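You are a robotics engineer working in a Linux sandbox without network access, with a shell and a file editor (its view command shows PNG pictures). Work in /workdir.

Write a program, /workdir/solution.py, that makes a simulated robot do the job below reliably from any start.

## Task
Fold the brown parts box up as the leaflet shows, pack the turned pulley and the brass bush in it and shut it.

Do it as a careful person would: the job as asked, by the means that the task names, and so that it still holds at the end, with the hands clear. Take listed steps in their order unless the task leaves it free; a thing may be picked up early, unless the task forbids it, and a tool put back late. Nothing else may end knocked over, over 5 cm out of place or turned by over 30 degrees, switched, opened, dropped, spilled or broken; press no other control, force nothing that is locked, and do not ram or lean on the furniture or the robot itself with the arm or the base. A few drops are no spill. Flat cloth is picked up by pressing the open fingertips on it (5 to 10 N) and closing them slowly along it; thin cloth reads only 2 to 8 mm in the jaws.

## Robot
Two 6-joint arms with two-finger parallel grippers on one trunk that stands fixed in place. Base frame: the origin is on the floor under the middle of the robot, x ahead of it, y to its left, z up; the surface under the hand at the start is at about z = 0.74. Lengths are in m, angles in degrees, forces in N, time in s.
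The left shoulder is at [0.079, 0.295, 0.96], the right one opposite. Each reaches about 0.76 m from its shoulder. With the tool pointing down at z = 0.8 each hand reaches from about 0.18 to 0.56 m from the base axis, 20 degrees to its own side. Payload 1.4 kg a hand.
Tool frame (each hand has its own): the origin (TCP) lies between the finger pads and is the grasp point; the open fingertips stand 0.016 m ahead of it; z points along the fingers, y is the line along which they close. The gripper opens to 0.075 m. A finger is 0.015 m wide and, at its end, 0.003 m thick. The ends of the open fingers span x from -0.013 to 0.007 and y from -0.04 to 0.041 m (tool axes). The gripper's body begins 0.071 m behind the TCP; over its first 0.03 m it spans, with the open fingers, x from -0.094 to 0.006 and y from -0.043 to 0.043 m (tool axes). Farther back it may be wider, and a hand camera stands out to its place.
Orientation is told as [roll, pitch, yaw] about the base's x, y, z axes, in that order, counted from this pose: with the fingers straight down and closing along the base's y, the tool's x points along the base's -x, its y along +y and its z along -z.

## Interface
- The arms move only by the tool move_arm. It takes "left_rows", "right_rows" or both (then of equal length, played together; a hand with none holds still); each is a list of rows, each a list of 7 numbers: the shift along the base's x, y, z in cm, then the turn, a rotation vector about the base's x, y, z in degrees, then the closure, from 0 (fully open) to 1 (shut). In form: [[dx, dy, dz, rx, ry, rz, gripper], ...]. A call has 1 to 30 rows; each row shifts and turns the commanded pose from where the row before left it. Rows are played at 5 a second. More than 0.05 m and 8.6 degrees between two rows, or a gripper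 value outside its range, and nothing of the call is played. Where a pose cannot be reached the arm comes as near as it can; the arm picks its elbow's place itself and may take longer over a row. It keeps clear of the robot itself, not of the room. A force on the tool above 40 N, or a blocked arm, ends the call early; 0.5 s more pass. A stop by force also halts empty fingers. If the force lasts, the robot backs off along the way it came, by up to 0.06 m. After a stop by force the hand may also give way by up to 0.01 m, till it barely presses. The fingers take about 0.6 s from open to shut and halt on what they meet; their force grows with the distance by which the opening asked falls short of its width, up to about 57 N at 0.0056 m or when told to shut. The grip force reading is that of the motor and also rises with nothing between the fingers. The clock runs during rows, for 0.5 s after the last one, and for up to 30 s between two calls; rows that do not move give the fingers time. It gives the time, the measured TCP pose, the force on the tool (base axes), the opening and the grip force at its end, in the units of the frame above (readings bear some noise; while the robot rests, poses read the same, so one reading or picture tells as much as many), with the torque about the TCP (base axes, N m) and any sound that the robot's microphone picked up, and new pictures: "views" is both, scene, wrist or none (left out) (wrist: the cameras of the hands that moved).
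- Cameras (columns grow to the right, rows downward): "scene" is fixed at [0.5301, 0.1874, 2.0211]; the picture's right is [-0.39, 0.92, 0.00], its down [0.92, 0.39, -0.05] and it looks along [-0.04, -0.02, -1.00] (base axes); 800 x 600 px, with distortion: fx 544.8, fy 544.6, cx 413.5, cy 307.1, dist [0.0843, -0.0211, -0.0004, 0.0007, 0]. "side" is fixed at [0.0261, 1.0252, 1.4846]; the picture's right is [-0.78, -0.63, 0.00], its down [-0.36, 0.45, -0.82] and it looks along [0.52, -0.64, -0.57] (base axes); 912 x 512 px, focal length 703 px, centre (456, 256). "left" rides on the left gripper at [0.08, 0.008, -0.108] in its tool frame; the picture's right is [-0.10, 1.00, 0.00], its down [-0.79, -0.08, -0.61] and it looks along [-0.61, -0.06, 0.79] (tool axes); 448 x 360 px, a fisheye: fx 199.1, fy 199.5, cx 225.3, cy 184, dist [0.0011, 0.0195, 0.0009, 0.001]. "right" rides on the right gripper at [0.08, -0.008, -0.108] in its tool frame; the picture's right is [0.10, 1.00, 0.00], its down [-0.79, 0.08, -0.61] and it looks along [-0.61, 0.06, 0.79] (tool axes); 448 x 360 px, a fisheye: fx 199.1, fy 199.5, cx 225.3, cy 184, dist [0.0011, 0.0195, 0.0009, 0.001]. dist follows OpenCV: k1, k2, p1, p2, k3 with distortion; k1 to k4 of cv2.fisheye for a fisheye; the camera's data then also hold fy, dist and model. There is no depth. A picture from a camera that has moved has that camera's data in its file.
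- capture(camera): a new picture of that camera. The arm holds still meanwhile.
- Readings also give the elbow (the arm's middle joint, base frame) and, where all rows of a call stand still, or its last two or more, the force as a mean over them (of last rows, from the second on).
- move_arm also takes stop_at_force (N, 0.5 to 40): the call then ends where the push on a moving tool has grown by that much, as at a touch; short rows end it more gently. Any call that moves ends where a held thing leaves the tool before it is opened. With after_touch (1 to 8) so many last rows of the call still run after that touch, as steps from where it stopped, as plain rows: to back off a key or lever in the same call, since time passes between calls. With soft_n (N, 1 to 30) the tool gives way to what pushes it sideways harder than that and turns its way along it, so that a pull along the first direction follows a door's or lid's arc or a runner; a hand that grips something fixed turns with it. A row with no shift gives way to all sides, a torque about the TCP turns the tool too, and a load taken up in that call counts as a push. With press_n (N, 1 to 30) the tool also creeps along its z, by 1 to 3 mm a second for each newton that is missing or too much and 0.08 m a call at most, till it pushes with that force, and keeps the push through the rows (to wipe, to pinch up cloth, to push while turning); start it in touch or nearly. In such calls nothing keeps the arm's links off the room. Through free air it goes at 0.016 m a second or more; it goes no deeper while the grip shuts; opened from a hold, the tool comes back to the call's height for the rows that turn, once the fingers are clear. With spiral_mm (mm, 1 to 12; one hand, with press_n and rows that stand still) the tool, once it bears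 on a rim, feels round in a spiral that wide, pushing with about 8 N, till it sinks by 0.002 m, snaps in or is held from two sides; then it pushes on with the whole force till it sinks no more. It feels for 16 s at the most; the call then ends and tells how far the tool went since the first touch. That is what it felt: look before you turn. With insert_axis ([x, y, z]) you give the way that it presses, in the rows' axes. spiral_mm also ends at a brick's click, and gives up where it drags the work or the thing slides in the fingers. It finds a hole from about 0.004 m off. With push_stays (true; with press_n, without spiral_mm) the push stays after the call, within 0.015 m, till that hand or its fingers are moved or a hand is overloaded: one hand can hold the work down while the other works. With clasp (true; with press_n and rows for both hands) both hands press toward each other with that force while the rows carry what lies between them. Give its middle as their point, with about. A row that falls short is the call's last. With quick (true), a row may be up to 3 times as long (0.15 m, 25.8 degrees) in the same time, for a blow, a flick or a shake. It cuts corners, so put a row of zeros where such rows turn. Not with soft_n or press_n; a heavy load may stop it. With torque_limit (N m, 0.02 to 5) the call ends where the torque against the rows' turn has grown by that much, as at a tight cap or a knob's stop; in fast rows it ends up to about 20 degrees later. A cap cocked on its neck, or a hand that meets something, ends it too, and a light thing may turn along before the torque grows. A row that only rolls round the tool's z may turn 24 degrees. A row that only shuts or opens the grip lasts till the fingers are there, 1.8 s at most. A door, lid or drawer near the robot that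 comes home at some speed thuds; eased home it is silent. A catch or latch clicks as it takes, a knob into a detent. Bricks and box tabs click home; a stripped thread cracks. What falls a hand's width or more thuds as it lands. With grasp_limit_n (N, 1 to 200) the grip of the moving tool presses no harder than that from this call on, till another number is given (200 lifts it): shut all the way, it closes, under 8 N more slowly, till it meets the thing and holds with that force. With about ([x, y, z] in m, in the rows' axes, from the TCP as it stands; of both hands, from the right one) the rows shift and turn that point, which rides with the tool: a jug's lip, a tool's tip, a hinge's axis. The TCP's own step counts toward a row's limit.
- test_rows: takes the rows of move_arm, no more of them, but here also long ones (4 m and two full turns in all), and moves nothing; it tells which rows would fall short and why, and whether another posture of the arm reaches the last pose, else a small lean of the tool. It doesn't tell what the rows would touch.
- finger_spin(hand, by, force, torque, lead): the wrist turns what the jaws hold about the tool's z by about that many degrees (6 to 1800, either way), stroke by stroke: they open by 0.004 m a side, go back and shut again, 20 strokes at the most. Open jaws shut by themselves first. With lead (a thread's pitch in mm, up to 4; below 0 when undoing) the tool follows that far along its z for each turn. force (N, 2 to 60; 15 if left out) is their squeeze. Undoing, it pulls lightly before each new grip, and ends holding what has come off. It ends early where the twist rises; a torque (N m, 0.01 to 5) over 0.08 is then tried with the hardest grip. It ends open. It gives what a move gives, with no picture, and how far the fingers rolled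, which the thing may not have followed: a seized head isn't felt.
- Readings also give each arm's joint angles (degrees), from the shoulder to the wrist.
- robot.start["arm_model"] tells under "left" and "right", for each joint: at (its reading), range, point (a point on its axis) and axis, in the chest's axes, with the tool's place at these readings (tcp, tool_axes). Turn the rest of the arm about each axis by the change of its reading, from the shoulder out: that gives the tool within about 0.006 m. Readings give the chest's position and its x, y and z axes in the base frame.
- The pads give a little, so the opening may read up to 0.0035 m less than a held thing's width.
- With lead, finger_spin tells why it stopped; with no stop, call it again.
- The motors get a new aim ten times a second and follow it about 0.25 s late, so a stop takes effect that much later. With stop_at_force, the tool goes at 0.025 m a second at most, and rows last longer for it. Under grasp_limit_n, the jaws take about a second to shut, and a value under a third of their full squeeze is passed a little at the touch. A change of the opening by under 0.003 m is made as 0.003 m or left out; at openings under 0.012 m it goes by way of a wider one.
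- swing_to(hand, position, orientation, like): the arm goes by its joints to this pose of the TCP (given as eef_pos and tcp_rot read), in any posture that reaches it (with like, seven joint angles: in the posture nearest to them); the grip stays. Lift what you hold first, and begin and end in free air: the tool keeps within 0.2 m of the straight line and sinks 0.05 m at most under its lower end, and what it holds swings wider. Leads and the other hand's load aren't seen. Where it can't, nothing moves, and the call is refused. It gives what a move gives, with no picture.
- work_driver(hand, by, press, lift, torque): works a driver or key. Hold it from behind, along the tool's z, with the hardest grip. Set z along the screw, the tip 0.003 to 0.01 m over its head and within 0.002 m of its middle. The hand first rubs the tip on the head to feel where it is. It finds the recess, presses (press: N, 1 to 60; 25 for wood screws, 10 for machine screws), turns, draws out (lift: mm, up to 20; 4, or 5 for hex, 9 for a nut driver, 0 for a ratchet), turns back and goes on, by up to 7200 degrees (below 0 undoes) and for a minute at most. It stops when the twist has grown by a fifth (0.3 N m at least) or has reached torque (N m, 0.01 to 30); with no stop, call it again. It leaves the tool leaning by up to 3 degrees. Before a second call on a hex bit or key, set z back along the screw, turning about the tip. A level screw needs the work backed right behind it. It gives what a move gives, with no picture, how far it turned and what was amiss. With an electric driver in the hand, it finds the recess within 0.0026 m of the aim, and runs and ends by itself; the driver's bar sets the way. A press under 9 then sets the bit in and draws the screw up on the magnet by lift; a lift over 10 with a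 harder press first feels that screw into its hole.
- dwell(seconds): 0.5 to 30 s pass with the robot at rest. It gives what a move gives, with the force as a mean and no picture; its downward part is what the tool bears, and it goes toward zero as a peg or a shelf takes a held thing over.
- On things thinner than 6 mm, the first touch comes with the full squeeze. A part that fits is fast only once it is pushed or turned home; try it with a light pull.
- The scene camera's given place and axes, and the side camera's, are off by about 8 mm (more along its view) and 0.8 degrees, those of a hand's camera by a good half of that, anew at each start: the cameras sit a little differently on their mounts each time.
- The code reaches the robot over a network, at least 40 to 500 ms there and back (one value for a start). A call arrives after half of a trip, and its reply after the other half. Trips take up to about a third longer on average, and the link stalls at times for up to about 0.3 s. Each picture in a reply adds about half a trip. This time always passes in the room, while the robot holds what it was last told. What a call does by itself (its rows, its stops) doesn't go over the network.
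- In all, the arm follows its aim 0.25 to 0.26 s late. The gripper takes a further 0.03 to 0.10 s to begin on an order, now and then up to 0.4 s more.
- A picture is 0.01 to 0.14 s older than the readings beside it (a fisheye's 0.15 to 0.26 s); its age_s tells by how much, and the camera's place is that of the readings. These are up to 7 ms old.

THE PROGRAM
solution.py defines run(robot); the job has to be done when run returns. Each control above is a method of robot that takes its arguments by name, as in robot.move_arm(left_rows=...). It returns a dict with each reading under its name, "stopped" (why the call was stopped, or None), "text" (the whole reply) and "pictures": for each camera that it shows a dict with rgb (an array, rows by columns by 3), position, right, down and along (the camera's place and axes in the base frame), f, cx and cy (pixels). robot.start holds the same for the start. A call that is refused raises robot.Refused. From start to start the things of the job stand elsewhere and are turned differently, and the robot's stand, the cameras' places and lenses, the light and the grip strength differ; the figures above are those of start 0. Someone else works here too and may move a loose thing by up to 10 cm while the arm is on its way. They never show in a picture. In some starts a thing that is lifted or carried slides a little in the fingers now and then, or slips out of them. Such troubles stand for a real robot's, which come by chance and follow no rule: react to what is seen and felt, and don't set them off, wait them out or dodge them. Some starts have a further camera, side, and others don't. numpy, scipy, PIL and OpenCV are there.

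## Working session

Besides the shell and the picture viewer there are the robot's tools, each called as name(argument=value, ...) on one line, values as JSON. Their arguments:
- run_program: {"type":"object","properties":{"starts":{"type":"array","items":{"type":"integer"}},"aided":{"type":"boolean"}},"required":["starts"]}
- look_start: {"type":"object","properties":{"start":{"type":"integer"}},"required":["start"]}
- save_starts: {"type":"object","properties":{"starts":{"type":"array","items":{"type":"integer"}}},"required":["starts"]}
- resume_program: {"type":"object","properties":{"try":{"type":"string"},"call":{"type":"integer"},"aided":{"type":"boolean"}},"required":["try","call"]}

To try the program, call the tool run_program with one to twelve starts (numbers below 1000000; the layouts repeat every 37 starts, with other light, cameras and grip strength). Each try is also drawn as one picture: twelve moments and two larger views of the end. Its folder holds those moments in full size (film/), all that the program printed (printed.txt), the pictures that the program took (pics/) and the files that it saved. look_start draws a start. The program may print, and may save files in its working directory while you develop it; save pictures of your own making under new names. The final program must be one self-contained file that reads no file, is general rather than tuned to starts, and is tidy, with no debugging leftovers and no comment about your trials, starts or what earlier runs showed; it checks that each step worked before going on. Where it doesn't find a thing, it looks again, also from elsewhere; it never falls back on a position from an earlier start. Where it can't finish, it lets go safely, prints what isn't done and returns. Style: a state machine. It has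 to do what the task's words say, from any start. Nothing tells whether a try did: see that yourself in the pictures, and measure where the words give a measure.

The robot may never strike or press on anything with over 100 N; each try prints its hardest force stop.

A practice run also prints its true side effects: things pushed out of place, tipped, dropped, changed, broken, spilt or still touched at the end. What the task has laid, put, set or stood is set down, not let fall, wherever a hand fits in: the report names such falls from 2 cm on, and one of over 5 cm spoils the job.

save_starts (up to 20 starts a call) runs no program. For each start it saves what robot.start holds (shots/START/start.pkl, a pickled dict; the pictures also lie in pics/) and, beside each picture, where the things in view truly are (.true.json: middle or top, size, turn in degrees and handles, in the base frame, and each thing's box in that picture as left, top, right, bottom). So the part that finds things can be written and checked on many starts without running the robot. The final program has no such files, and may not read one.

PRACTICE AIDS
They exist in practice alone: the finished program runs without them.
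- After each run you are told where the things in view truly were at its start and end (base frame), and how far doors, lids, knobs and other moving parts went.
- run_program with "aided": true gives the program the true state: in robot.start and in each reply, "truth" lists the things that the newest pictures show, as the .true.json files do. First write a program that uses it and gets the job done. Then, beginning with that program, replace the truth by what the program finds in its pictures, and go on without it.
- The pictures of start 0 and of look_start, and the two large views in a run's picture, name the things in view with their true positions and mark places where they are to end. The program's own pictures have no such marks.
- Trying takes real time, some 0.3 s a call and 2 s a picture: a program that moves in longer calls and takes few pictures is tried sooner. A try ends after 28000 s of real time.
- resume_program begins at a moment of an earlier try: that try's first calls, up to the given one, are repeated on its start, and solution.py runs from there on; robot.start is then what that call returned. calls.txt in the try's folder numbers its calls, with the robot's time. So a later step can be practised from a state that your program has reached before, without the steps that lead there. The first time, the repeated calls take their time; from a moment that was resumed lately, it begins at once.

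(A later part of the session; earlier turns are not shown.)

```bash
cd /workdir && cat src/a_base.py src/b_arm.py
```

```text
"""Fold the brown parts box, pack the pulley and the bush in it and shut it.

Lengths are in mm, angles in degrees and forces in N. "World" is the robot's base frame with z counted from the
table top. The box frame lies in the middle of the box's bottom: X across it, Y toward the lid, Z up.
"""
from collections import Counter, namedtuple
from copy import copy
from itertools import product

import cv2
import numpy as np
from scipy import ndimage
from scipy.spatial import cKDTree

HANDS = ('left', 'right')
TABLE_TOP = np.array([0, 0, 740.])
X, Y, Z = np.eye(3)


class Setback(Exception):
    """A step did not work out and may be tried again."""


class Dropped(Setback):
    """A part left the fingers."""


# ---------------------------------------------------------------- geometry

def vec(x, y, z=0.):
    return np.array([x, y, z], float)


def sin(degrees):
    return np.sin(np.radians(degrees))


def cos(degrees):
    return np.cos(np.radians(degrees))


def atan2(y, x):
    return np.degrees(np.arctan2(y, x))


def wrap(degrees):
    return (degrees + 180) % 360 - 180


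def norm(v):
    return np.sqrt(np.sum(np.square(v), -1))


def dot(a, b):
    return np.sum(a * b, -1)


def cross(a, b):
    return a[..., [1, 2, 0]] * b[..., [2, 0, 1]] - a[..., [2, 0, 1]] * b[..., [1, 2, 0]]


def rotation(turn):
    """The matrix of a rotation vector."""
    return cv2.Rodrigues(np.radians(turn))[0]


def turn_of(R):
    """The rotation vector of a matrix."""
    w = vec(R[2, 1] - R[1, 2], R[0, 2] - R[2, 0], R[1, 0] - R[0, 1]) / 2
    size = norm(w)
    if size < 1e-3:
        return np.degrees(w if np.trace(R) > 0 else cv2.Rodrigues(R)[0].ravel())
    return w / size * atan2(size, (np.trace(R) - 1) / 2)


def about_z(yaw):
    c, s = cos(yaw), sin(yaw)
    return np.stack([c, -s, 0 * c, s, c, 0 * c, 0 * c, 0 * c, 0 * c + 1], -1).reshape(np.shape(yaw) + (3, 3))


def nearest_rotation(M):
    u, _, v = np.linalg.svd(np.array(M, float))
    return u @ v


def placed(places, points):
    """Where points (n, 3) of the box frame are when the box is at places (..., 3), each x, y and yaw."""
    places = np.asarray(places)
    return points @ about_z(places[..., 2]).swapaxes(-1, -2) + (places * (1, 1, 0))[..., None, :]


def distance(places, goal):
    """How far places are from a goal, with a degree counted as 2.5 mm."""
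    offset = places - goal
    return np.hypot(norm(offset[..., :2]), 2.5 * wrap(offset[..., 2]))


def way_between(start, end, count):
    return start + np.linspace(0, 1, count)[:, None] * vec(*(end - start)[:2], wrap(end[2] - start[2]))


def grid(*axes):
    return np.stack(np.meshgrid(*axes, indexing='ij'), -1).reshape(-1, len(axes)).astype(float)


def span(half, step):
    return np.arange(-half, half + step / 2, step)


def other(hand):
    return HANDS[hand == 'left']


# ---------------------------------------------------------------- the box

CARD = 3.
Panel = namedtuple('Panel', 'parent hinge out outline')


def die_cut():
    """The panels of the flat blank: parent, middle of the hinge, direction away from it and outline."""
    def whole(half):
        return half + [(-x, y) for x, y in half[::-1]]

    panels = {
        'bottom': (None, (0, 0), (0, 1), whole([(91.5, -61.5), (91.5, 61.5)])),
        'front wall': ('bottom', (0, -61.5), (0, -1), whole([(93, -61.5), (93, -119.6)])),
        'wall top': ('front wall', (0, -119.6), (0, -1), whole([(89, -119.6), (89, -126.4)])),
        'inner wall': ('wall top', (0, -126.4), (0, -1), whole([
            (88.7, -126.4), (86, -183.6), (68, -183.6), (66, -187), (35, -187), (33, -183.6)])),
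        'back wall': ('bottom', (0, 61.5), (0, 1), whole([(93, 61.5), (93, 119.6)])),
        'lid': ('back wall', (0, 119.6), (0, 1), whole([(87, 119.6), (87, 232.5)])),
        'flap': ('lid', (0, 232.5), (0, 1), whole([(82, 232.5), (70.5, 282.5)]))}
    ear = np.array([(94.7, 58.3), (147.7, 58.3), (147.7, 99.5), (137.6, 118.5), (94.7, 118.5)])
    side = np.array([(91.5, -58.3), (149.7, -58.3), (149.7, 58.3), (91.5, 58.3)])
    wing = np.array([(87, 125.2), (97.4, 128.1), (108.8, 135.7), (121, 151.3), (131.1, 169.4), (136.8, 183.5),
                     (136.8, 207), (87, 226.2)])
    for name, sx in zip(HANDS, (-1, 1)):
        panels[name + ' side'] = 'bottom', (91.5 * sx, 0), (sx, 0), side * (sx, 1)
        panels[name + ' wing'] = 'lid', (87 * sx, 191), (sx, 0), wing * (sx, 1)
        for end, sy in ('front', -1), ('back', 1):
            panels[f'{name} {end} ear'] = name + ' side', (121 * sx, 58.3 * sy), (0, sy), ear * (sx, sy)
    return {name: Panel(parent, vec(*hinge, CARD / 2), vec(*out), np.array(outline, float))
            for name, (parent, hinge, out, outline) in panels.items()}


PANELS = die_cut()
NAMES = list(PANELS)
BLANK_CORNER = np.array([-200, -240])
BLANK_MIDDLE = vec(0, 45)


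def draw_blank():
    """A map of the flat blank with 1 mm cells that holds each panel's number, or -1."""
    cells = np.full((580, 400), -1, np.int32)
    for number, panel in enumerate(PANELS.values()):
        cv2.fillPoly(cells, [np.rint(panel.outline - BLANK_CORNER).astype(np.int32)], number)
    return cells


BLANK = draw_blank()
BLANK_DEPTH = ndimage.distance_transform_edt(ndimage.binary_closing(BLANK >= 0, iterations=2))


def on_blank(cells, points):
    """What a map of the flat blank holds at these points."""
    column, row = np.moveaxis(np.rint(points[..., :2] - BLANK_CORNER).astype(int), -1, 0)
    return cells[np.clip(row, 0, len(cells) - 1), np.clip(column, 0, cells.shape[1] - 1)]


def panel_frame(name, angles):
    """The rotation and shift that take a panel from the flat blank to its folded place."""
    R, shift = np.eye(3), np.zeros(3)
    while name != 'bottom':
        panel = PANELS[name]
        if angles.get(name):
            fold = rotation(cross(panel.out, Z) * angles[name])
            R, shift = fold @ R, fold @ (shift - panel.hinge) + panel.hinge
        name = panel.parent
    return R, shift


def folded(name, points, angles):
    """Where points of a panel, given on the flat blank, are with the hinges at these angles."""
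    R, shift = panel_frame(name, angles)
    return np.asarray(points, float) @ R.T + shift


def card_points(angles, step=20):
    """Points spread over the whole card."""
    flat = grid(np.linspace(-146, 146, 300 // step + 1), np.linspace(-182, 280, 470 // step + 1), [CARD / 2])
    owner = on_blank(BLANK, flat)
    return np.vstack([folded(name, flat[owner == number], angles) for number, name in enumerate(NAMES)])


def corners(angles):
    return np.vstack([folded(name, np.c_[panel.outline, np.full(len(panel.outline), CARD / 2)], angles)
                      for name, panel in PANELS.items()])


def springs_back_to(held):
    """The angle at which a crease stays after it was held at a larger one."""
    return max(0., .65 * (held - 11.4))


# ---------------------------------------------------------------- the arms

DOWN = np.diag([-1., 1, -1])
FULL_OPENING = 75.2
TIP = vec(-2, 0, 16)
NO_FORCE = np.zeros(3)

# A waypoint: the tool's `point` goes to `at` in steps of `step` and exerts `force` there.
Pose = namedtuple('Pose', 'at turn opening force step point', defaults=(None, NO_FORCE, 30, TIP))
Step = namedtuple('Step', 'joints opening force point')

# Balls (x, y, z, radius) round the hand's outermost parts in the tool frame, then the radii of wrist and forearm.
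HAND_BALLS = np.array([
    (-2, 0, 8, 6), (-37, 10, -43, 5), (-37, -10, -43, 5), (6, 66, -72, 6), (6, -66, -72, 6), (-87, 56, -66, 10),
    (-87, -56, -66, 10), (-48, 43, -90, 7), (-48, -43, -90, 7), (-45, 0, -155, 32), (93, 0, -126, 9),
    (37, 0, -123, 6), (-45, 0, -175, 34), (-97, 0, -112, 6)], float)
RADII = np.r_[HAND_BALLS[:, 3], 35, 50, 25, 25, 25]
TRUNK_FRONT, TRUNK_TOP = 158, 149


def pointing(heading, lean=0, toward=X, tilt=0):
    """Fingers down, the camera behind them as seen along `heading`; then they are swung by `lean` toward a
    direction and by `tilt` toward the heading."""
    ahead = vec(cos(heading), sin(heading))
    return rotation(cross(ahead, Z) * tilt) @ rotation(cross(toward, Z) * lean) @ about_z(heading) @ DOWN


def pad_point(turn, toward, opening):
    """The lowest corner of the pad of the finger that lies in that direction, in the tool frame."""
    return TIP + vec(5 * np.clip(-turn[2, 0] / .1, 0, 1), np.sign(turn[:, 1] @ toward) * opening / 2)


def in_world(place, pose):
    R = about_z(place[2])
    return pose._replace(at=R @ pose.at + vec(*place[:2]), turn=R @ pose.turn, force=R @ pose.force)


def stated_camera(picture):
    axes = nearest_rotation([picture[axis] for axis in ('right', 'down', 'along')]).T
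    return np.array(picture['position']) * 1e3 - TABLE_TOP, axes


class Arm:
    """One arm: its kinematics with calibrated errors, and what it was last told."""

    # Joint offsets 6, sag 3, backlash 6, camera turn 3 and shift 3, mount tilt 2 and shift 3, link lengths 2.
    ERROR_SPREAD = np.r_[1, 1, 1, 2, 2, 2, .1, .15, .6, [.1] * 6, [.45] * 3, 2, 2, 4, .6, .6, 2, 2, 2, 1.5, 1.5]
    USUAL_ERRORS = np.r_[[0] * 6, .03, 0, .4, -.15, -.05, -.03, -.06, -.1, -.08, [0] * 13]
    STIFFNESS = np.radians([80e3, 80e3, 80e3, 10e3, 10e3, 10e3])
    FRICTION_LAG = np.array([.35, 1.2, .8, .75, .75, .62])
    DROOP = np.array([.1, .15, .1, 0, 0, .1])
    JOINTS = [0, 1, 3, 4, 5, 6]
    SHOULDER, UPPER_ARM, FOREARM, WRIST, WRIST_IN_TOOL = 20, 264, 252, 74, vec(-44, 0, -167)

    def __init__(self, hand, start):
        model = start['arm_model'][hand]
        chest = np.array(start['chest position']) * 1e3 - TABLE_TOP
        self.hand = hand
        self.zero = np.array(model['at'])[self.JOINTS]
        self.low, self.high = np.array(model['range'])[self.JOINTS].T
        self.points = np.array(model['point'])[self.JOINTS] * 1e3 + chest
        self.axes = np.array(model['axis'])[self.JOINTS]
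        self.axes /= norm(self.axes)[:, None]
        self.tcp = np.array(model['tcp']) * 1e3 + chest, nearest_rotation(np.transpose(model['tool_axes']))
        self.root = vec(*self.points[0, :2], self.points[1, 2])
        self.zero_angles = self.unfold(*self.tcp)[0]
        self.signs = np.sign([self.unfold(*self.chain(self.zero + nudge)[:2])[0] @ nudge - self.zero_angles @ nudge
                              for nudge in np.eye(6)])
        self.errors = self.USUAL_ERRORS.copy()
        self.joints, self.backlash = self.zero.copy(), np.zeros(6)
        self.read(start)
        self.aim = Step(self.joints, FULL_OPENING, NO_FORCE, TIP)
        self.forget_command()
        (eye, axes), (position, R) = stated_camera(start['pictures'][hand]), self.reading
        self.mount = R.T @ (eye - position), R.T @ axes

    def chain(self, joints):
        """Nominal TCP position and orientation, with the joints' axes and points."""
        R, shift, axes, points = np.eye(3), np.zeros(3), np.empty((6, 3)), np.empty((6, 3))
        for i in range(6):
            axes[i], points[i] = R @ self.axes[i], R @ self.points[i] + shift
            R = R @ rotation(self.axes[i] * (joints[i] - self.zero[i]))
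            shift = points[i] - R @ self.points[i]
        return R @ self.tcp[0] + shift, R @ self.tcp[1], axes, points

    def true(self, joints, backlash=0, errors=None):
        """The same with the calibrated errors."""
        errors = self.errors if errors is None else errors
        _, R, axes, points = self.chain(joints)
        centres = np.array([points[1:3].mean(0), points[2:4].mean(0), points[4], points[5] + 20 * R[:, 2]])
        weights = np.array([11.8, 9.8, 4.4, 10.8])
        bend = errors[:6] + errors[9:15] * backlash
        for i in 1, 2, 3:
            bend[i] += errors[5 + i] * axes[i] @ cross(Z, weights[i - 1:] @ (centres[i - 1:] - points[i])) / 1e3
        tcp, R, axes, points = self.chain(joints + bend)
        tcp = tcp + errors[26:] / (self.UPPER_ARM, self.FOREARM) @ np.diff(points[1:4], axis=0)
        tilt = rotation(vec(*errors[21:23]))
        return tilt @ (tcp - points[0]) + points[0] + errors[23:26], tilt @ R, axes, points

    def camera(self, joints, backlash, errors=None):
        errors = self.errors if errors is None else errors
        tcp, R = self.true(joints, backlash, errors)[:2]
        return tcp + R @ (self.mount[0] + errors[18:21]), R @ self.mount[1] @ rotation(errors[15:18])

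    def solve(self, tcp, R, joints, model, rounds=40):
        """Joint angles near the given ones for a TCP pose, and by how much they miss it."""
        for _ in range(rounds):
            now, R_now, axes, points = model(joints)
            miss = np.r_[tcp - now, 200 * np.radians(turn_of(R @ R_now.T))]
            if norm(miss) < .03:
                break
            J = np.hstack([cross(axes, now - points), 200 * axes]).T
            change = np.degrees(J.T @ np.linalg.solve(J @ J.T + 20 * np.eye(6), miss))
            joints = np.clip(joints + change * min(1, 23 / abs(change).max()), self.low + 1.2, self.high - 1.2)
        return joints, norm(miss)

    def unfold(self, tcp, R):
        """Closed-form posture for TCP poses (..., 3): its angles, the balls round the arm and the reach to spare."""
        along = R[..., 2]
        wrist = tcp + R @ self.WRIST_IN_TOOL
        azimuth = atan2(wrist[..., 1] - self.root[1], wrist[..., 0] - self.root[0])
        outward, sideways = about_z(azimuth)[..., 0], about_z(azimuth)[..., 1]
        pitch = atan2(dot(along, outward), -along[..., 2])
        forward = outward * cos(pitch)[..., None] + Z * sin(pitch)[..., None]
        link = cross(forward, -sideways)
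        knuckle, shoulder = wrist - self.WRIST * link, self.root + self.SHOULDER * outward
        line = knuckle - shoulder
        a, b, c = self.UPPER_ARM, self.FOREARM, np.clip(norm(line), 30, self.UPPER_ARM + self.FOREARM - .1)
        slope = atan2(line[..., 2], dot(line, outward))
        upper = slope + np.degrees(np.arccos((a * a + c * c - b * b) / (2 * a * c)))
        lower = slope - np.degrees(np.arccos((b * b + c * c - a * a) / (2 * b * c)))
        angles = np.stack([azimuth, upper, upper - lower, lower - pitch,
                           atan2(dot(along, sideways), dot(along, link)),
                           atan2(dot(R[..., 1], forward), -dot(R[..., 0], forward))], -1)
        forearm = b * (outward * cos(lower)[..., None] + Z * sin(lower)[..., None])
        arm = [knuckle + 70 * link + 68 * forward, knuckle + 8 * link + 4 * forward,
               *(knuckle - part * forearm for part in (.15, .3, .5))]
        hand = tcp[..., None, :] + HAND_BALLS[:, :3] @ R.swapaxes(-1, -2)
        return angles, np.concatenate([hand, np.stack(arm, -2)], -2), a + b - norm(line)

    def posture(self, tcp, R):
        """Joint angles for TCP poses, the balls round the arm, and how many mm it is from its limits and the trunk."""
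        angles, balls, spare = self.unfold(tcp, R)
        joints = self.zero + self.signs * (angles - self.zero_angles) - self.errors[:6]
        slack = np.minimum(joints - self.low, self.high - joints).min(-1)
        trunk = np.hypot(np.maximum(balls[..., 0] - TRUNK_FRONT, 0), np.maximum(balls[..., 2] - TRUNK_TOP, 0))
        trunk += np.minimum(np.maximum(balls[..., 0] - TRUNK_FRONT, balls[..., 2] - TRUNK_TOP), 0)
        return joints, balls, np.minimum(np.minimum(spare, 3 * (slack - 2)), (trunk - RADII).min(-1) - 6)

    def joints_for(self, pose, near=None):
        tcp = pose.at - pose.turn @ pose.point
        near = np.clip(self.posture(tcp, pose.turn)[0], self.low, self.high) if near is None else near
        joints, miss = self.solve(tcp, pose.turn, near, self.true)
        if miss > 6:
            raise Setback(f'the {self.hand} hand cannot reach {np.rint(pose.at)}')
        return joints

    def read(self, reply):
        roll, pitch, yaw = reply[self.hand + '_tcp_rot']
        self.reading = (np.array(reply[self.hand + '_eef_pos']) * 1e3 - TABLE_TOP,
                        rotation(Z * yaw) @ rotation(Y * pitch) @ rotation(X * roll) @ DOWN)
        joints = np.array(reply[self.hand + '_joint angles'])[self.JOINTS]
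        finer = self.solve(*self.reading, joints, self.chain, 5)[0]
        joints = finer if abs(finer - joints).max() < 1.2 else joints
        self.backlash = np.clip(self.backlash + (joints - self.joints) / .25, -1, 1)
        self.joints, self.opening = joints, reply[self.hand + '_opening'] * 1e3

    def forget_command(self):
        """The robot counts the next rows from where the arm is."""
        self.command, self.heading_on = self.reading, np.zeros(6)

    def measured(self, point=TIP):
        tcp, R = self.true(self.joints, self.backlash)[:2]
        return Pose(tcp + R @ point, R, self.opening, point=point)

    def aimed(self, point=TIP):
        tcp, R = self.true(self.aim.joints)[:2]
        return Pose(tcp + R @ point, R, self.aim.opening, point=point)

    def steps(self, poses, last=None):
        """Straight moves through world poses, cut into steps of one row each."""
        last, steps = last or self.aim, []
        for pose in poses:
            tcp, R = self.true(last.joints)[:2]
            at, turn, force, opening = tcp + R @ pose.point, turn_of(pose.turn @ R.T), last.force, pose.opening
            count = np.ceil(max(norm(pose.at - at) / pose.step, norm(turn) / 7.5, norm(pose.force - force) / 4, 1) - .01)
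            for part in np.arange(1, count + 1) / count:
                between = pose._replace(at=at + (pose.at - at) * part, turn=rotation(turn * part) @ R)
                last = Step(self.joints_for(between, last.joints), last.opening if opening is None else opening,
                            force + (pose.force - force) * part, pose.point)
                steps.append(last)
        return steps

    def row(self, step):
        """The shift (cm) and turn for a step; the command leads it by what friction and the force take."""
        self.heading_on = np.clip(self.heading_on + (step.joints - self.aim.joints) / .1, -1, 1)
        self.aim = step
        tcp, R, axes, points = self.chain(step.joints)
        torque = cross(axes, tcp + R @ step.point - points) @ step.force
        lead = self.heading_on * self.FRICTION_LAG - self.DROOP + torque / self.STIFFNESS
        before, self.command = self.command, self.chain(step.joints + lead)[:2]
        return np.r_[(self.command[0] - before[0]) / 10, turn_of(self.command[1] @ before[1].T)]


def gap_between(balls, other_balls):
    """The least distance between two arms."""
    return (norm(balls[..., :, None, :] - other_balls[..., None, :, :]) - RADII[:, None] - RADII).min((-1, -2))
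```

```bash
cd /workdir && cat src/c_view.py src/d_track.py
```

```text
# ---------------------------------------------------------------- pictures

class View:
    """A picture, balanced so that the table top is grey of brightness 1, and where it was taken from."""

    BROWN, DARK = .125, .55

    def __init__(self, picture, arm=None):
        self.lens, self.arm = picture, copy(arm)
        self.fisheye = picture.get('model') == 'fisheye'
        self.camera = stated_camera(picture)
        self.refresh()
        self.rgb = picture['rgb'].astype(np.float32)
        self.rgb /= self.table_colour()
        self.light = self.rgb.mean(2)
        self.chroma = chroma(self.rgb)
        self.brown = (self.chroma > self.BROWN) & (self.light > .2)
        self.votes = np.where(self.brown, 1, np.where(self.light > self.DARK, -1, 0)).astype(np.float32)

    def refresh(self):
        """Takes a hand camera's pose from its arm's latest calibration."""
        if self.arm:
            self.camera = self.arm.camera(self.arm.joints, self.arm.backlash)
        return self

    def table_colour(self):
        pixels = self.project(grid(np.arange(200, 720, 8), np.arange(-380, 560, 8), [0]))
        colours = sample(self.rgb, pixels)
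        beyond_fingers = pixels[:, 1] < self.lens['cy'] - 25 if self.fisheye else True
        lit = colours.mean(1) > 25
        colours = colours[lit & beyond_fingers if np.sum(lit & beyond_fingers) > 200 else lit]
        if len(colours) < 30:
            return np.full(3, 110, np.float32)
        colours = colours[chroma(colours) < np.percentile(chroma(colours), 15) + .05]
        level = np.log(colours.mean(1))
        steps = np.linspace(*np.percentile(level, [30, 95]), 20)
        usual = steps[np.argmax((abs(level - steps[:, None]) < .15).sum(1))]
        return np.median(colours[abs(level - usual) < .15], 0)

    def project(self, points, camera=None):
        position, R = camera or self.camera
        x, y, z = np.moveaxis((points - position) @ R, -1, 0)
        k = self.lens.get('dist')
        if self.fisheye:
            r = np.hypot(x, y) + 1e-9
            angle = np.arctan2(r, z)
            a2 = angle * angle
            scale = angle * (1 + a2 * (k[0] + a2 * (k[1] + a2 * (k[2] + a2 * k[3])))) / r
            u, v = x * scale, y * scale
        else:
            u, v = x / np.maximum(z, 1), y / np.maximum(z, 1)
            if k is not None:
                r2 = np.minimum(u * u + v * v, 1.5)
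                scale = 1 + r2 * (k[0] + r2 * (k[1] + r2 * k[4]))
                u, v = (u * scale + 2 * k[2] * u * v + k[3] * (r2 + 2 * u * u),
                        v * scale + 2 * k[3] * u * v + k[2] * (r2 + 2 * v * v))
        f = self.lens['f']
        return np.clip(np.stack([f * u + self.lens['cx'], self.lens.get('fy', f) * v + self.lens['cy']], -1), -3e3, 3e3)


def chroma(rgb):
    return (rgb[..., 0] - rgb[..., 2]) / (rgb.sum(-1) + .05)


def sample(image, pixels):
    """What an image holds at these pixels; 0 outside it."""
    flat = pixels.reshape(-1, 2).astype(np.float32)
    padded = np.pad(flat, ((0, -len(flat) % 1024), (0, 0))).reshape(-1, 1024, 2)
    values = cv2.remap(image, padded, None, cv2.INTER_LINEAR).reshape((-1,) + image.shape[2:])
    return values[:len(flat)].reshape(pixels.shape[:-1] + image.shape[2:])


# ---------------------------------------------------------------- finding the box in a picture

def rim_of_blank():
    """Points along the outline of each panel, with the outward direction (none at corners) and the panel."""
    rows = []
    for number, panel in enumerate(PANELS.values()):
        following = np.roll(panel.outline, -1, 0)
        sense = np.sign(np.sum(panel.outline[:, 0] * following[:, 1] - panel.outline[:, 1] * following[:, 0]))
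        for a, b in zip(panel.outline, following):
            out = cross(vec(*(b - a)), Z) * sense / norm(b - a)
            count = max(1, round(norm(b - a) / 5))
            rows += [[*(a + (b - a) * k / count), CARD / 2, *(out * (k > 0)), number] for k in range(count)]
    rows = np.array(rows)
    return rows[:, :3], rows[:, 3:6], rows[:, 6].astype(int)


RIM, RIM_OUT, RIM_PANEL = rim_of_blank()


class Outline:
    """How the box looks from a camera given in the box frame."""

    def __init__(self, view, camera, angles):
        frames = [panel_frame(name, angles) for name in NAMES]
        R, shift = (np.array(part)[RIM_PANEL] for part in zip(*frames))
        middle, self.face = dot(R, RIM[:, None]) + shift, R[..., 2]
        self.points = middle + self.face * np.sign(dot(camera[0] - middle, self.face))[:, None] * CARD / 2
        self.out = dot(R, RIM_OUT[:, None])
        self.view, self.camera = view, camera
        self.pixels = view.project(self.points, camera)

    def shadow(self):
        """The pixels that the card covers."""
        mask = np.zeros(self.view.light.shape, np.uint8)
        for number in range(len(NAMES)):
            cv2.fillPoly(mask, [np.rint(self.pixels[RIM_PANEL == number] * 16).astype(np.int32)], 255, shift=4)
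        return mask

    def contour(self):
        """Which points lie on the card's outer contour, and the contour's normals in the picture."""
        along = self.view.project(self.points + cross(self.out, self.face), self.camera) - self.pixels
        normal = along[:, ::-1] * (1, -1) / (norm(along)[:, None] + 1e-9)
        outward = dot(self.view.project(self.points + self.out, self.camera) - self.pixels, normal)
        normal *= np.sign(outward)[:, None]
        beyond = sample(self.shadow(), self.pixels[:, None] + normal[:, None] * np.array([[1.6], [3], [6]]))
        return (abs(outward) > .12) & (beyond.max(1) < 128), normal

    def support(self):
        return float(self.view.votes[self.shadow() > 0].sum())

    def conflict(self):
        """The share of the covered pixels that show something other than card."""
        votes = self.view.votes[cv2.erode(self.shadow(), np.ones((3, 3))) > 0]
        return np.sum(votes < 0) / (np.sum(votes != 0) + 1)


def in_box_frame(place, camera):
    R = about_z(place[2])
    return (camera[0] - vec(*place[:2])) @ R, R.T @ camera[1]


def match_places(view, places, guess, angles):
    """How well the picture agrees with the box being at each of these places."""
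    outline = Outline(view, in_box_frame(guess, view.camera), angles)
    ring = (outline.points + 14 * outline.out)[outline.contour()[0]][::3]
    card = card_points(angles, 28)
    points, wanted = np.vstack([card, ring]), np.r_[np.ones(len(card)), -np.ones(len(ring))].astype(np.float32)
    scores = []
    for some in np.array_split(places, len(places) // 2000 + 1):
        votes = sample(view.votes, view.project(placed(some, points))) * wanted
        scores.append(np.where(votes < 0, 2.5 * votes, votes).sum(1))
    return np.concatenate(scores) / len(points)


def find_edges(view, pixels, normal, reach):
    """Where the brown ends along each normal, within reach, and whether that is a clear edge."""
    offsets = np.arange(-reach - 4, reach + 4.1, .5)
    beside = normal[:, None, None, ::-1] * (1, -1) * np.array([[-1.5], [0], [1.5]])
    colours = sample(view.rgb, pixels[:, None, None] + offsets[:, None, None] * normal[:, None, None] + beside).mean(2)
    light, warmth, brown = colours.mean(2), colours[..., 0] - colours[..., 2], chroma(colours) > view.BROWN

    def at(profile, shift):
        return profile[:, 8 + shift:len(offsets) - 8 + shift]

    inner = at(light, -5)
    drop = (at(warmth, -2) - at(warmth, 2)) / (inner + .05)
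    drop *= at(brown, -4) & at(brown, -7) & ~at(brown, 8) & (at(light, 8) > .45) & (inner > .2)
    best = np.argmax(drop, 1)
    rows, peak = np.arange(len(best)), np.clip(best, 1, drop.shape[1] - 2)
    before, top, after = drop[rows, peak - 1], drop[rows, peak], drop[rows, peak + 1]
    finer = np.clip((before - after) / np.minimum(before + after - 2 * top, -1e-6), -1, 1) / 4
    return offsets[8 + peak] + finer, (top > .15) & (best == peak)


Fit = namedtuple('Fit', 'change spread angles matched conflict')


def fit_edges(view, camera, camera_spread, angles, doubts, reaches):
    """Corrects the camera's pose in the box frame and the doubted hinge angles till the edges match."""
    def outline_at(x):
        return Outline(view, (camera[0] + x[:3], camera[1] @ rotation(x[3:6])), angles_at(x))

    def angles_at(x):
        return {**angles, **{name: angles.get(name, 0) + change for name, change in zip(doubts, x[6:])}}

    x = np.zeros(6 + len(doubts))
    prior = np.diag(np.r_[np.zeros(6), [doubt ** -2. for doubt in doubts.values()]])
    prior[:6, :6] = np.linalg.inv(camera_spread)
    for reach in reaches:
        outline = outline_at(x)
        usable, normal = outline.contour()
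        miss, clear = find_edges(view, outline.pixels, normal, reach)
        used = usable & clear
        if used.sum() < 25:
            return Fit(x[:6], camera_spread, angles, 0, 1)
        miss = miss[used]
        J = np.stack([dot(outline_at(x + nudge).pixels - outline.pixels, normal)[used] / .05
                      for nudge in .05 * np.eye(len(x))], 1)
        change = np.zeros(len(x))
        for _ in range(6):
            left = miss - J @ change
            scale = max(.5, 1.5 * np.median(abs(left)))
            weighted = J.T / (4 * (scale ** 2 + left ** 2))
            information = weighted @ J + prior
            change = np.linalg.solve(information, weighted @ miss - prior @ x)
        x = x + change
    return Fit(x[:6], np.linalg.inv(information), angles_at(x), int(np.sum(abs(left) < 1)), outline_at(x).conflict())


class Tracker:
    """Where the box is and how it is folded. The flat blank also serves to calibrate the arms."""

    LOOSE = np.array([20., 20, 5])
    NEARBY = grid(span(132, 12), span(132, 12), span(30, 5))
    CLOSE = grid(span(8, 4), span(8, 4), span(3, 1.5))
    ANYWHERE = grid(np.arange(200, 640, 20), np.arange(-260, 420, 20), np.arange(-180, 180, 8))

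    def __init__(self, arms):
        self.arms, self.place, self.angles = arms, None, {}
        self.spread = np.diag(np.r_[Arm.ERROR_SPREAD, Arm.ERROR_SPREAD, self.LOOSE] ** 2)
        self.anchor, self.lessons = None, Counter()

    def search(self, views):
        """The likeliest places of the box on the whole table, each turned another way."""
        guess = vec(400, 100, -90) if self.place is None else self.place
        scores = sum(np.maximum(match_places(view, self.ANYWHERE, guess, self.angles), -.2) for view in views)
        places = []
        for place in self.ANYWHERE[np.argsort(-scores)[:2000]]:
            if all(abs(wrap(place[2] - known[2])) > 30 for known in places):
                places.append(place)
        return places[:3]

    def predict(self, arm, place):
        """The hand camera in the box frame, how it changes with the unknowns, and its scatter between views."""
        def camera(x):
            return in_box_frame(place + x[-3:], arm.camera(arm.joints, arm.backlash, arm.errors + x[:-3]))

        count = len(arm.errors)
        first = HANDS.index(arm.hand) * count
        now, H = camera(np.zeros(count + 3)), np.zeros((6, len(self.spread)))
        for column, nudge in zip([*range(first, first + count), -3, -2, -1], .01 * np.eye(count + 3)):
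            H[:, column] = camera_change(now, camera(nudge)) / .01
        joints = H[:, first:first + 6]
        return now, H, joints @ joints.T * .06 ** 2 + np.diag([.3] * 3 + [.05] * 3) ** 2

    def locate(self, view, guesses=({},), calibrate=False):
        """Updates the place, and the hinges for which angles are guessed. False if the box doesn't show."""
        place, arm = self.place, view.arm
        for offsets in self.NEARBY, self.CLOSE:
            scores = match_places(view, place + offsets, place, self.angles) - 1e-4 * distance(offsets, 0)
            place = place + offsets[np.argmax(scores)]
        camera, H, scatter = self.predict(arm, place)
        guess = max(guesses, key=lambda guess: Outline(view, camera, {**self.angles, **guess}).support()
                    - .3 * sum(abs(angle - self.angles.get(name, 0)) for name, angle in guess.items()))
        angles = {**self.angles, **guess}
        spread = H[:, :-3] @ self.spread[:-3, :-3] @ H[:, :-3].T + H[:, -3:] * self.LOOSE ** 2 @ H[:, -3:].T + scatter
        doubts = {**{name: 2 for name, angle in angles.items() if angle > 15}, **dict.fromkeys(guess, 8)}
        fit = fit_edges(view, camera, spread, angles, doubts, (16, 12, 8, 5, 3, 3) if calibrate else (8, 6, 4, 3, 3))
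        if fit.matched < 45 or fit.conflict > .08:
            return False
        self.place = place + self.LOOSE ** 2 * (H[:, -3:].T @ np.linalg.solve(spread, fit.change))
        self.angles.update({name: fit.angles[name] for name in guess})
        if not calibrate:
            self.anchor = None
        elif fit.matched > 90:
            self.learn(arm, (camera[0] + fit.change[:3], camera[1] @ rotation(fit.change[3:])), fit.spread[:6, :6])
        return True

    def learn(self, arm, seen, seen_spread):
        """A Kalman step on both arms' errors and the place where the blank has been lying."""
        for moved in self.anchor is None, True:
            if moved:
                self.anchor = self.place
                self.spread[-3:], self.spread[:, -3:] = 0, 0
                self.spread[-3:, -3:] = np.diag(self.LOOSE ** 2)
            camera, H, scatter = self.predict(arm, self.anchor)
            surprise, S = camera_change(camera, seen), H @ self.spread @ H.T + scatter + seen_spread
            if surprise @ np.linalg.solve(S, surprise) < 45:
                gain = self.spread @ H.T @ np.linalg.inv(S)
                self.spread -= gain @ S @ gain.T
                change = gain @ surprise
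                for hand, part in zip(HANDS, np.split(change[:-3], 2)):
                    self.arms[hand].errors += part
                self.place = self.anchor = self.anchor + change[-3:]
                self.lessons[arm.hand] += 1
                return

    def points(self):
        return placed(self.place, card_points(self.angles))


def between(ranges, step=4):
    """Guesses for hinges, from their lowest and highest angles."""
    return [dict(zip(ranges, angles)) for angles in product(*(range(low, high + 1, step) for low, high in ranges.values()))]


def camera_change(before, after):
    return np.r_[after[0] - before[0], turn_of(before[1].T @ after[1])]


# ---------------------------------------------------------------- the parts and the room

Part = namedtuple('Part', 'name height width flange bore rings chroma clarity slot')
PARTS = (Part('pulley', 17, 54.5, 54.5, 3, (11, 20), (-.12, .09), .4, vec(-40, 3)),
         Part('bush', 18, 37, 46.5, 7, (16,), (.17, 1), .2, vec(26, 3)))
PACKING_TILT = 15


def find_part(view, part, middle, reach, floor=0, allowed=None):
    """Looks for the part's dark bore in a ring of its metal. Gives its place and how clearly it shows."""
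    cell, offsets = 1.5, span(reach + 24, 1.5)
    points = grid(offsets, offsets, [0]) + vec(*middle[:2], floor + part.height)
    colours = sample(view.rgb, view.project(points)).reshape(len(offsets), len(offsets), 3)
    colours = cv2.GaussianBlur(colours, (0, 0), .8)
    light = colours.mean(2)
    metal = light * ((chroma(colours) > part.chroma[0]) & (chroma(colours) < part.chroma[1]))
    ring = np.sort([np.roll(metal, (round(radius * cos(angle) / cell), round(radius * sin(angle) / cell)), (0, 1))
                    for radius in part.rings for angle in range(0, 360, 30)], 0)[1]
    bore = cv2.GaussianBlur(light, (0, 0), part.bore / cell / 2)
    clarity = ((ring - bore) / (ring + .25)).ravel() * (abs(points - vec(*middle[:2]))[:, :2].max(1) <= reach)
    if allowed:
        clarity *= allowed(points)
    best = np.argmax(clarity)
    darkness = np.maximum(ring.ravel()[best] - light.ravel(), 0) * (norm(points - points[best]) < 2 * part.bore) + 1e-9
    return (darkness @ points / darkness.sum()) * (1, 1, 0), clarity[best]


class Room:
    """A map of the table: how far its top goes and where the leaflet stands."""

    CELL, CORNER, SHAPE, LEAFLET_HEIGHT = 10, np.array([100, -750]), (80, 165), 270

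    def __init__(self):
        self.cells = np.c_[grid(*map(np.arange, self.SHAPE)) * self.CELL + self.CORNER, np.zeros(np.prod(self.SHAPE))]
        self.inside, self.apart = np.full(self.SHAPE, 100.), np.full(self.SHAPE, 500.)

    def draw(self, views, box_place):
        def disc(mm):
            return cv2.getStructuringElement(cv2.MORPH_ELLIPSE, (mm // self.CELL,) * 2)

        bare, paper = np.zeros((2,) + self.SHAPE, np.uint8)
        for view in views:
            colours = sample(view.rgb, view.project(self.cells[:, None] + grid(span(3, 3), span(3, 3), [0])))
            light, green = colours.mean(2), colours[..., 1] / (colours.sum(2) + .01) - 1 / 3
            grey = (abs(chroma(colours).mean(1)) < .03) & (abs(green.mean(1)) < .015) & (np.ptp(light, axis=1) < .2)
            grey &= (light.mean(1) > .62) & (light.mean(1) < 1.3)
            bare |= cv2.morphologyEx(grey.reshape(self.SHAPE).astype(np.uint8), cv2.MORPH_OPEN, disc(50))
            paper |= ((light.max(1) > 1.05) & (chroma(colours).min(1) < .1) & ~grey).reshape(self.SHAPE)
        card = on_blank(BLANK, (self.cells - vec(*box_place[:2])) @ about_z(box_place[2])).reshape(self.SHAPE) >= 0
        pieces = ndimage.label(bare | cv2.dilate(card.astype(np.uint8), disc(90)))[0]
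        bare = ((bare > 0) & (pieces == np.bincount(pieces[card]).argmax())) | card
        top = cv2.fillConvexPoly(np.zeros(self.SHAPE, np.uint8), cv2.convexHull(np.argwhere(bare)[:, ::-1]), 1)
        self.inside = ndimage.distance_transform_edt(np.pad(top, 1))[1:-1, 1:-1] * self.CELL
        hidden = cv2.morphologyEx((~bare).astype(np.uint8) & cv2.dilate(paper, disc(70)), cv2.MORPH_OPEN, disc(70))
        pieces, count = ndimage.label(hidden & top)
        sizes = ndimage.sum(paper, pieces, range(1, count + 1))
        if count and max(sizes) * self.CELL ** 2 > 80 * 80:
            self.apart = ndimage.distance_transform_edt(pieces != 1 + np.argmax(sizes)) * self.CELL

    def lookup(self, cells, points):
        index = np.rint((points[..., :2] - self.CORNER) / self.CELL).astype(int)
        return cells[np.clip(index[..., 0], 0, self.SHAPE[0] - 1), np.clip(index[..., 1], 0, self.SHAPE[1] - 1)]

    def on_table(self, points):
        """How far points are from the table's edges."""
        return self.lookup(self.inside, points)

    def from_leaflet(self, points):
        above = points[..., 2] - self.LEAFLET_HEIGHT
        return np.hypot(self.lookup(self.apart, points), np.maximum(above, 0))

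    def gap(self, balls):
        return (self.from_leaflet(balls) - RADII).min(-1)
```

```bash
cd /workdir && cat src/e_rig.py src/f_poses.py
```

```text
# ---------------------------------------------------------------- moving

def raised(pose, height, **changes):
    return pose._replace(at=pose.at + height * Z, force=NO_FORCE, **changes)


def azimuth(arm, at):
    return atan2(at[..., 1] - arm.root[1], at[..., 0] - arm.root[0])


def outward(arm, at, tilt=0, spin=0, lean=0, opening=None):
    """A world pose in which the hand faces away from its shoulder, or is spun or leant from there."""
    heading = azimuth(arm, at)
    ahead, aside = about_z(heading).T[:2]
    turn = rotation(cross(ahead, Z) * tilt) @ pointing(heading + spin, lean, aside)
    return Pose(at, turn, opening)


class Rig:
    """Plays the moves of both arms and finds free ways for them."""

    def __init__(self, robot, room):
        self.robot, self.room = robot, room
        self.arms = {hand: Arm(hand, robot.start) for hand in HANDS}
        self.carrying, self.heard, self.slack = False, '', set()
        self.clutter = np.empty((0, 3))

    def take(self, reply):
        for arm in self.arms.values():
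            arm.read(reply)
        self.heard += ''.join(line for line in reply['text'].splitlines() if line.startswith('heard'))
        if reply.get('stopped'):
            self.slack = set(HANDS)
            for arm in self.arms.values():
                arm.forget_command()
        return reply

    def play(self, hand, steps, rest=0, resumes=4, **options):
        """Sends steps as rows. A hand whose command a stop has reset takes up its last aim again."""
        arm, steps = self.arms[hand], steps + steps[-1:] * rest
        hands, self.slack = self.slack | {hand}, set()
        rows, origins = {name: [] for name in hands}, []
        for number, step in enumerate(steps):
            moves = {name: self.arms[name].row(step if name == hand else self.arms[name].aim) for name in hands}
            parts = int(max(max(norm(move[:3]) / 4.9, norm(move[3:]) / 8.5) for move in moves.values())) + 1
            origins += [number] * parts
            for name, move in moves.items():
                grip = float(np.clip(1 - self.arms[name].aim.opening / FULL_OPENING, 0, 1))
                rows[name] += [[*map(float, move / parts), grip]] * parts
        for first in range(0, len(origins), 30):
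            chunk = {name + '_rows': rows[name][first:first + 30] for name in hands}
            reply = self.take(self.robot.move_arm(**chunk, views='none', **options))
            if reply['stopped']:
                nearest = min(origins[first:first + 30], key=lambda number: norm(steps[number].joints - arm.joints))
                arm.aim = steps[nearest]
                if 'held thing' in reply['stopped'] and self.carrying:
                    raise Dropped('the part slipped out of the fingers')
                if 'held thing' not in reply['stopped'] or not resumes:
                    raise Setback(reply['stopped'])
                return self.play(hand, steps[nearest:], 0, resumes - 1, **options)
            if 'out of reach' in reply['text']:
                self.resync(hand)
                raise Setback(f'the {hand} arm fell short')

    def resync(self, hand):
        """Makes the robot's command and this program's record of it agree again."""
        arm = self.arms[hand]
        position, R = arm.reading[0] + TABLE_TOP, arm.reading[1] @ DOWN
        angles = atan2(R[2, 1], R[2, 2]), atan2(-R[2, 0], np.hypot(*R[:2, 0])), atan2(R[1, 0], R[0, 0])
        arm.forget_command()
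        arm.aim = arm.aim._replace(joints=arm.joints, force=NO_FORCE)
        self.take(self.robot.swing_to(hand=hand, position=(position / 1e3).tolist(), orientation=list(map(float, angles))))

    def move(self, hand, poses, rest=0, **options):
        self.play(hand, self.arms[hand].steps(poses), rest, **options)

    def wait(self, seconds):
        self.take(self.robot.dwell(seconds=seconds))

    def picture(self, camera):
        return self.take(self.robot.capture(camera=camera))['pictures'][camera]

    def margin(self, hand, tcp, R):
        """How many mm TCP poses are from the arm's limits, the trunk and the leaflet; and the balls round the arm."""
        _, balls, margin = self.arms[hand].posture(tcp, R)
        return np.minimum(margin, self.room.gap(balls) - 10), balls

    def margin_of(self, hand, pose):
        return self.margin(hand, pose.at - pose.turn @ pose.point, pose.turn)[0]

    def clearance(self, hand, way):
        """The least distance to the other arm, the room and the clutter at each of these joint angles."""
        arm, partner = self.arms[hand], self.arms[other(hand)]
        tcp, R = map(np.array, zip(*(arm.true(joints)[:2] for joints in way)))
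        margin, balls = self.margin(hand, tcp, R)
        apart = gap_between(balls, partner.unfold(*partner.true(partner.aim.joints)[:2])[1])
        tips = np.stack([tcp + R @ (TIP + (0, y, 0)) for y in (-38, 0, 38)], 1)
        lowest = np.concatenate([tips, balls[:, 1:9], balls[:, 10:12]], 1)
        floor = lowest[..., 2].min(1) - 10
        if len(self.clutter):
            floor = np.minimum(floor, norm(lowest[:, :, None] - self.clutter).min((1, 2)) - 15)
        return np.minimum(np.minimum(margin + 10, apart), floor)

    def fly(self, hand, pose, rest=0):
        """Goes to a world pose in free air: up, across by the joints, and down."""
        arm = self.arms[hand]
        start, end = arm.aim.joints, arm.joints_for(pose)
        enough = min(25, *self.clearance(hand, [start, end]) - 4)
        best = -np.inf, None
        for vias in self.detours(arm, arm.aimed(pose.point), pose, start, end):
            stops = [start, *vias, end]
            way = [a + (b - a) * part for a, b in zip(stops, stops[1:]) if abs(b - a).max() > .01
                   for part in np.linspace(0, 1, int(abs(b - a).max() / 6) + 2)[1:]] or [end]
            best = max(best, (self.clearance(hand, way).min(), way), key=lambda entry: entry[0])
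            if best[0] >= enough:
                break
        if best[0] < min(enough, 5):
            raise Setback(f'the {hand} hand finds no free way')
        openings = [arm.aim.opening] * (len(best[1]) // 3) + [arm.aim.opening if pose.opening is None else pose.opening]
        self.play(hand, [Step(joints, openings[min(k, len(openings) - 1)], NO_FORCE, pose.point)
                         for k, joints in enumerate(best[1])], rest)

    @staticmethod
    def detours(arm, here, there, start, end):
        """Lists of joint angles to pass on the way, the shortest first."""
        yield []
        spin = np.eye(6)[5] * (end[5] - start[5])
        for height in 110, 170, 240, 310:
            try:
                up, down = (arm.joints_for(raised(pose, max(0, height - pose.at[2])), joints)
                            for pose, joints in ((here, start), (there, end)))
                aside = arm.joints_for(outward(arm, vec(arm.root[0] + 230, arm.root[1], height + 40)))
            except Setback:
                continue
            yield from ([up, down], [up, up + spin, down], [up, down - spin, down], [up, aside, down])

    def park(self, hand):
        arm, side = self.arms[hand], 1 if hand == 'left' else -1
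        poses = [outward(arm, vec(x, side * y, z), opening=0)
                 for z in (170, 300) for x, y in ((290, 300), (250, 350), (230, 420))]
        self.fly(hand, next((pose for pose in poses if self.margin_of(hand, pose) > 10), poses[-3]))


# ---------------------------------------------------------------- poses at the box, in the box frame

SIDE_NAME = {-1: 'left', 1: 'right'}
END_NAME = {-1: 'front', 1: 'back'}
WALL_UP, WALL_TOP, WALL_MIDDLE = 88, 61, -57.5


def pressing(x, y, turn, z=CARD):
    return Pose(vec(x, y, z), turn, 0)


def jaws(front, lean, opening, force=NO_FORCE, step=8):
    """Jaws that open along Y and point toward +Y by `lean`, with the front finger's tip at a point."""
    return Pose(front + vec(0, cos(lean), sin(lean)) * opening / 2, pointing(0, lean, Y), opening, force, step)


def pinch(name, point, along, angles, flip, opening=0, step=15):
    """The pads on both faces of a panel, at a point and pointing in a direction given on the flat blank."""
    R, shift = panel_frame(name, angles)
    y, z = flip * R[:, 2], R @ along
    return Pose(R @ vec(*point, CARD / 2) + shift, np.column_stack([cross(y, z), y, z]), opening, step=step)


def ear_pinch(sx, sy, angle, flip, opening=0, lift=0, side=WALL_UP):
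    name = f'{SIDE_NAME[sx]} {END_NAME[sy]} ear'
    return pinch(name, (sx * (127 + lift), sy * 96.3), -sx * X, {name: angle, PANELS[name].parent: side}, flip, opening)


def ear_holder(sx, sy):
    return pressing(-70 * sx, -100 * sy, pointing(90 - 90 * sx, tilt=20))


def wall_pinch(sx, flip, opening=0, lift=0):
    name = SIDE_NAME[sx] + ' side'
    return pinch(name, (sx * (128 + lift), 0), -sx * X, {name: 90}, flip, opening)


def flap_pinch(back_wall, flap, opening, out=0):
    angles = {'back wall': back_wall, 'flap': min(flap, 120 - back_wall)}
    return pinch('flap', (0, 264.5 + out), -Y, angles, 1, opening, 12)


def lid_push(back_wall, lid, force=0., gap=0):
    """Shut fingers behind the lid, near its far end."""
    angles, turn = {'back wall': back_wall, 'lid': lid}, pointing(0, 38, -Y)
    _, along, across = panel_frame('lid', angles)[0].T
    inward = -turn[:, 2] if back_wall + lid < 52 else along
    at = folded('lid', vec(0, 232.5), angles) - 21 * inward - (2 + gap) * across
    drag = along * np.interp(back_wall, [30, 70], [2, 0]) * (force > 0)
    return Pose(np.maximum(at, (-np.inf, -np.inf, 2)), turn, 0, across * force - drag, 14)


class Fold:
    """Poses of one fingertip that raises a panel lying on the table about its hinge."""

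    OPENING, POKE_LEAN = 37.6, 9

    def __init__(self, name, length, heading, holder, end, lean=25, tilt=0, jam=0, hinge=None):
        self.name, self.length, self.heading, self.holder, self.end = name, length, heading, holder, end
        self.lean, self.tilt, self.jam, self.out = lean, tilt, jam, PANELS[name].out
        self.hinge = vec(*PANELS[name].hinge[:2]) if hinge is None else hinge

    def ray(self, angle):
        return self.out * cos(angle) + Z * sin(angle)

    def polar(self, at):
        return np.hypot((at - self.hinge) @ self.out, at[2]), atan2(at[2], (at - self.hinge) @ self.out)

    def pose(self, at, lean, force=NO_FORCE, step=8, tilt=0):
        turn = pointing(self.heading, lean, -self.out, tilt)
        return Pose(at, turn, self.OPENING, force, step, pad_point(turn, self.out, self.OPENING))

    def beyond(self, distance, height, lean=POKE_LEAN, force=NO_FORCE, step=5):
        return self.pose(self.hinge + self.out * (self.length + distance) + Z * height, lean, force, step)

    def poke(self, angle, push, lift, grow=0):
        """The pad pressed against the cut edge, which it takes along by friction."""
        at = self.hinge + self.ray(angle) * (self.length + grow * angle / 60)
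        lean = self.POKE_LEAN - .4 * max(0, angle - 30)
        return self.pose(at, lean, lift * self.ray(angle + 90) - push * self.ray(angle), 6)

    def push(self, angle, start=9, load=1, gap=0):
        """The fingertip under the raised edge, then behind the panel."""
        along, across = self.ray(angle), self.ray(angle + 90)
        under = max(0, self.length * sin(min(start, 14)) - 1) / cos(self.lean)
        depth = np.interp(angle, [40, 80], [under, 12])
        clear = CARD / 2 + gap + 3 * max(0, sin(angle - 90 + self.lean))
        at = self.hinge + Z * CARD / 2 + along * self.length - across * clear - depth * self.ray(max(angle, 90 - self.lean))
        bending = 150 * np.radians(.4 * angle + 8) / (self.length - depth) * np.clip((angle - start) / 15, 0, 1)
        force = across * (bending + self.jam * max(0, angle - 131)) - along * np.interp(angle, [40, 70, 100], [5, 2, 0])
        return self.pose(at, self.lean, load * force, 8, self.tilt * np.interp(angle, [40, 100], [0, 1]))

    def key_poses(self):
        return [self.beyond(12, 0), self.beyond(8, 0, self.lean), self.push(90), self.push(self.end)]


SIDES = {SIDE_NAME[sx]: Fold(SIDE_NAME[sx] + ' side', 58.2, 90, pressing(-52 * sx, 0, pointing(90, 12, sx * X)), 150,
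                             jam=.5) for sx in (-1, 1)}
WINGS = {SIDE_NAME[sx]: Fold(SIDE_NAME[sx] + ' wing', 49.8, 90, pressing(-45 * sx, 180, pointing(90, 28, sx * X, 15)), 162,
                             lean=28, tilt=15) for sx in (-1, 1)}
FLAP = Fold('flap', 50, 0, pressing(0, 152, pointing(0, 25, Y)), 103)
FRONT = Fold('inner wall', 60.6, 0, pressing(-25, 25, pointing(0, 18, -Y)), 85, lean=30, hinge=vec(0, -123))
ROLL_HOLDER = pressing(-25, 100, pointing(0, 15, -Y))
TOP_HOLDER = pressing(0, WALL_MIDDLE, pointing(0, 38, Y), WALL_TOP)
BACKSTOP = pressing(0, 62, pointing(0, 20, -Y), 0)


def curl(front_wall, wall_top):
    """One finger under the inner wall that lifts it and the front wall with it."""
    bend = min(front_wall, 20)
    angles = {'front wall': front_wall, 'wall top': wall_top + .45 * bend, 'inner wall': 1 + .4 * bend}
    _, along, across = panel_frame('inner wall', angles)[0].T
    inward = -along if sum(angles.values()) > 60 else FRONT.ray(60)
    at = folded('inner wall', vec(0, -183.6), angles) - 20 * inward
    return FRONT.pose(np.maximum(at, (-np.inf, -np.inf, 3)), FRONT.lean, across * 1.5 * (front_wall > 0))


def roll(front_wall, bend, lean, opening=None, load=1):
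    """Jaws astride the front wall: the rear finger rolls the inner wall over, the front one backs the wall."""
    angles = {'front wall': front_wall, 'wall top': bend / 2, 'inner wall': bend / 2}
    rear = folded('inner wall', vec(10, -161.4), angles)
    opening = opening or min(70, (rear[1] + 64.5) / cos(lean))
    force = panel_frame('inner wall', angles)[0][:, 2] * min(4, bend / 15 + 1) * load
    return jaws(rear - vec(0, cos(lean), sin(lean)) * opening, lean, opening, force, 6)


ROLL = [roll(*row) for row in (
    (45, 0, 30, 60), (60, 10, 30, 60), (72, 25, 30, 60), (78, 45, 30, 55), (80, 65, 30, 55), (82, 85, 30, 55),
    (85, 100, 30), (88, 112, 28), (90, 125, 24), (90, 140, 20), (90, 152, 14), (90, 162, 9), (90, 170, 5))]


def astride(height, opening, lean=0, force=NO_FORCE):
    """Jaws round the rolled front wall, the front finger against its outside."""
    return Pose(vec(10, -63.5 + max(opening, 11) / 2, height), pointing(0, lean, Y), opening, force, 4)


class Tuck:
    """Open jaws astride the flap's crease: the front tip bends the flap in, the rear one brings the lid down."""

    FLAP_ARM, LID_ARM, LID_LENGTH, LID_TORQUE = 30, 78, 113, 70

    def __init__(self, lid, flap):
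        angles, give = {'back wall': 89, 'lid': lid, 'flap': flap}, vec(0, 2)
        self.front = folded('flap', vec(0, 232.5 + self.FLAP_ARM), angles) + give
        self.rear = folded('lid', vec(0, 119.6 + self.LID_ARM), angles) + give
        _, self.along_flap, across_flap = panel_frame('flap', angles)[0].T
        self.across_lid, self.flap = panel_frame('lid', angles)[0][:, 2], flap
        push = np.interp(flap, [55, 70, 95, 120], [0, 55, 95, 105]) / self.FLAP_ARM
        self.on_flap = across_flap * push
        self.lacking = self.LID_TORQUE - push * (self.FLAP_ARM + self.LID_LENGTH * cos(flap))
        self.across_flap = across_flap

    def front_only(self, lean, opening, gap=0):
        force = self.on_flap + self.along_flap * self.lacking / (self.LID_LENGTH * sin(self.flap))
        return jaws(self.front - gap * self.across_flap, lean, opening, force * (gap == 0))

    def both(self):
        line = self.rear - self.front
        force = self.on_flap + self.across_lid * self.lacking / self.LID_ARM
        return jaws(self.front, atan2(line[2], line[1]), norm(line), force)

    def rear_only(self, lean, opening, force):
        return jaws(self.rear - vec(0, cos(lean), sin(lean)) * opening, lean, opening, force)


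def part_slot(part, tilt, height=CARD):
    return Pose(part.slot + Z * (height + 4), pointing(0, tilt=tilt))
```

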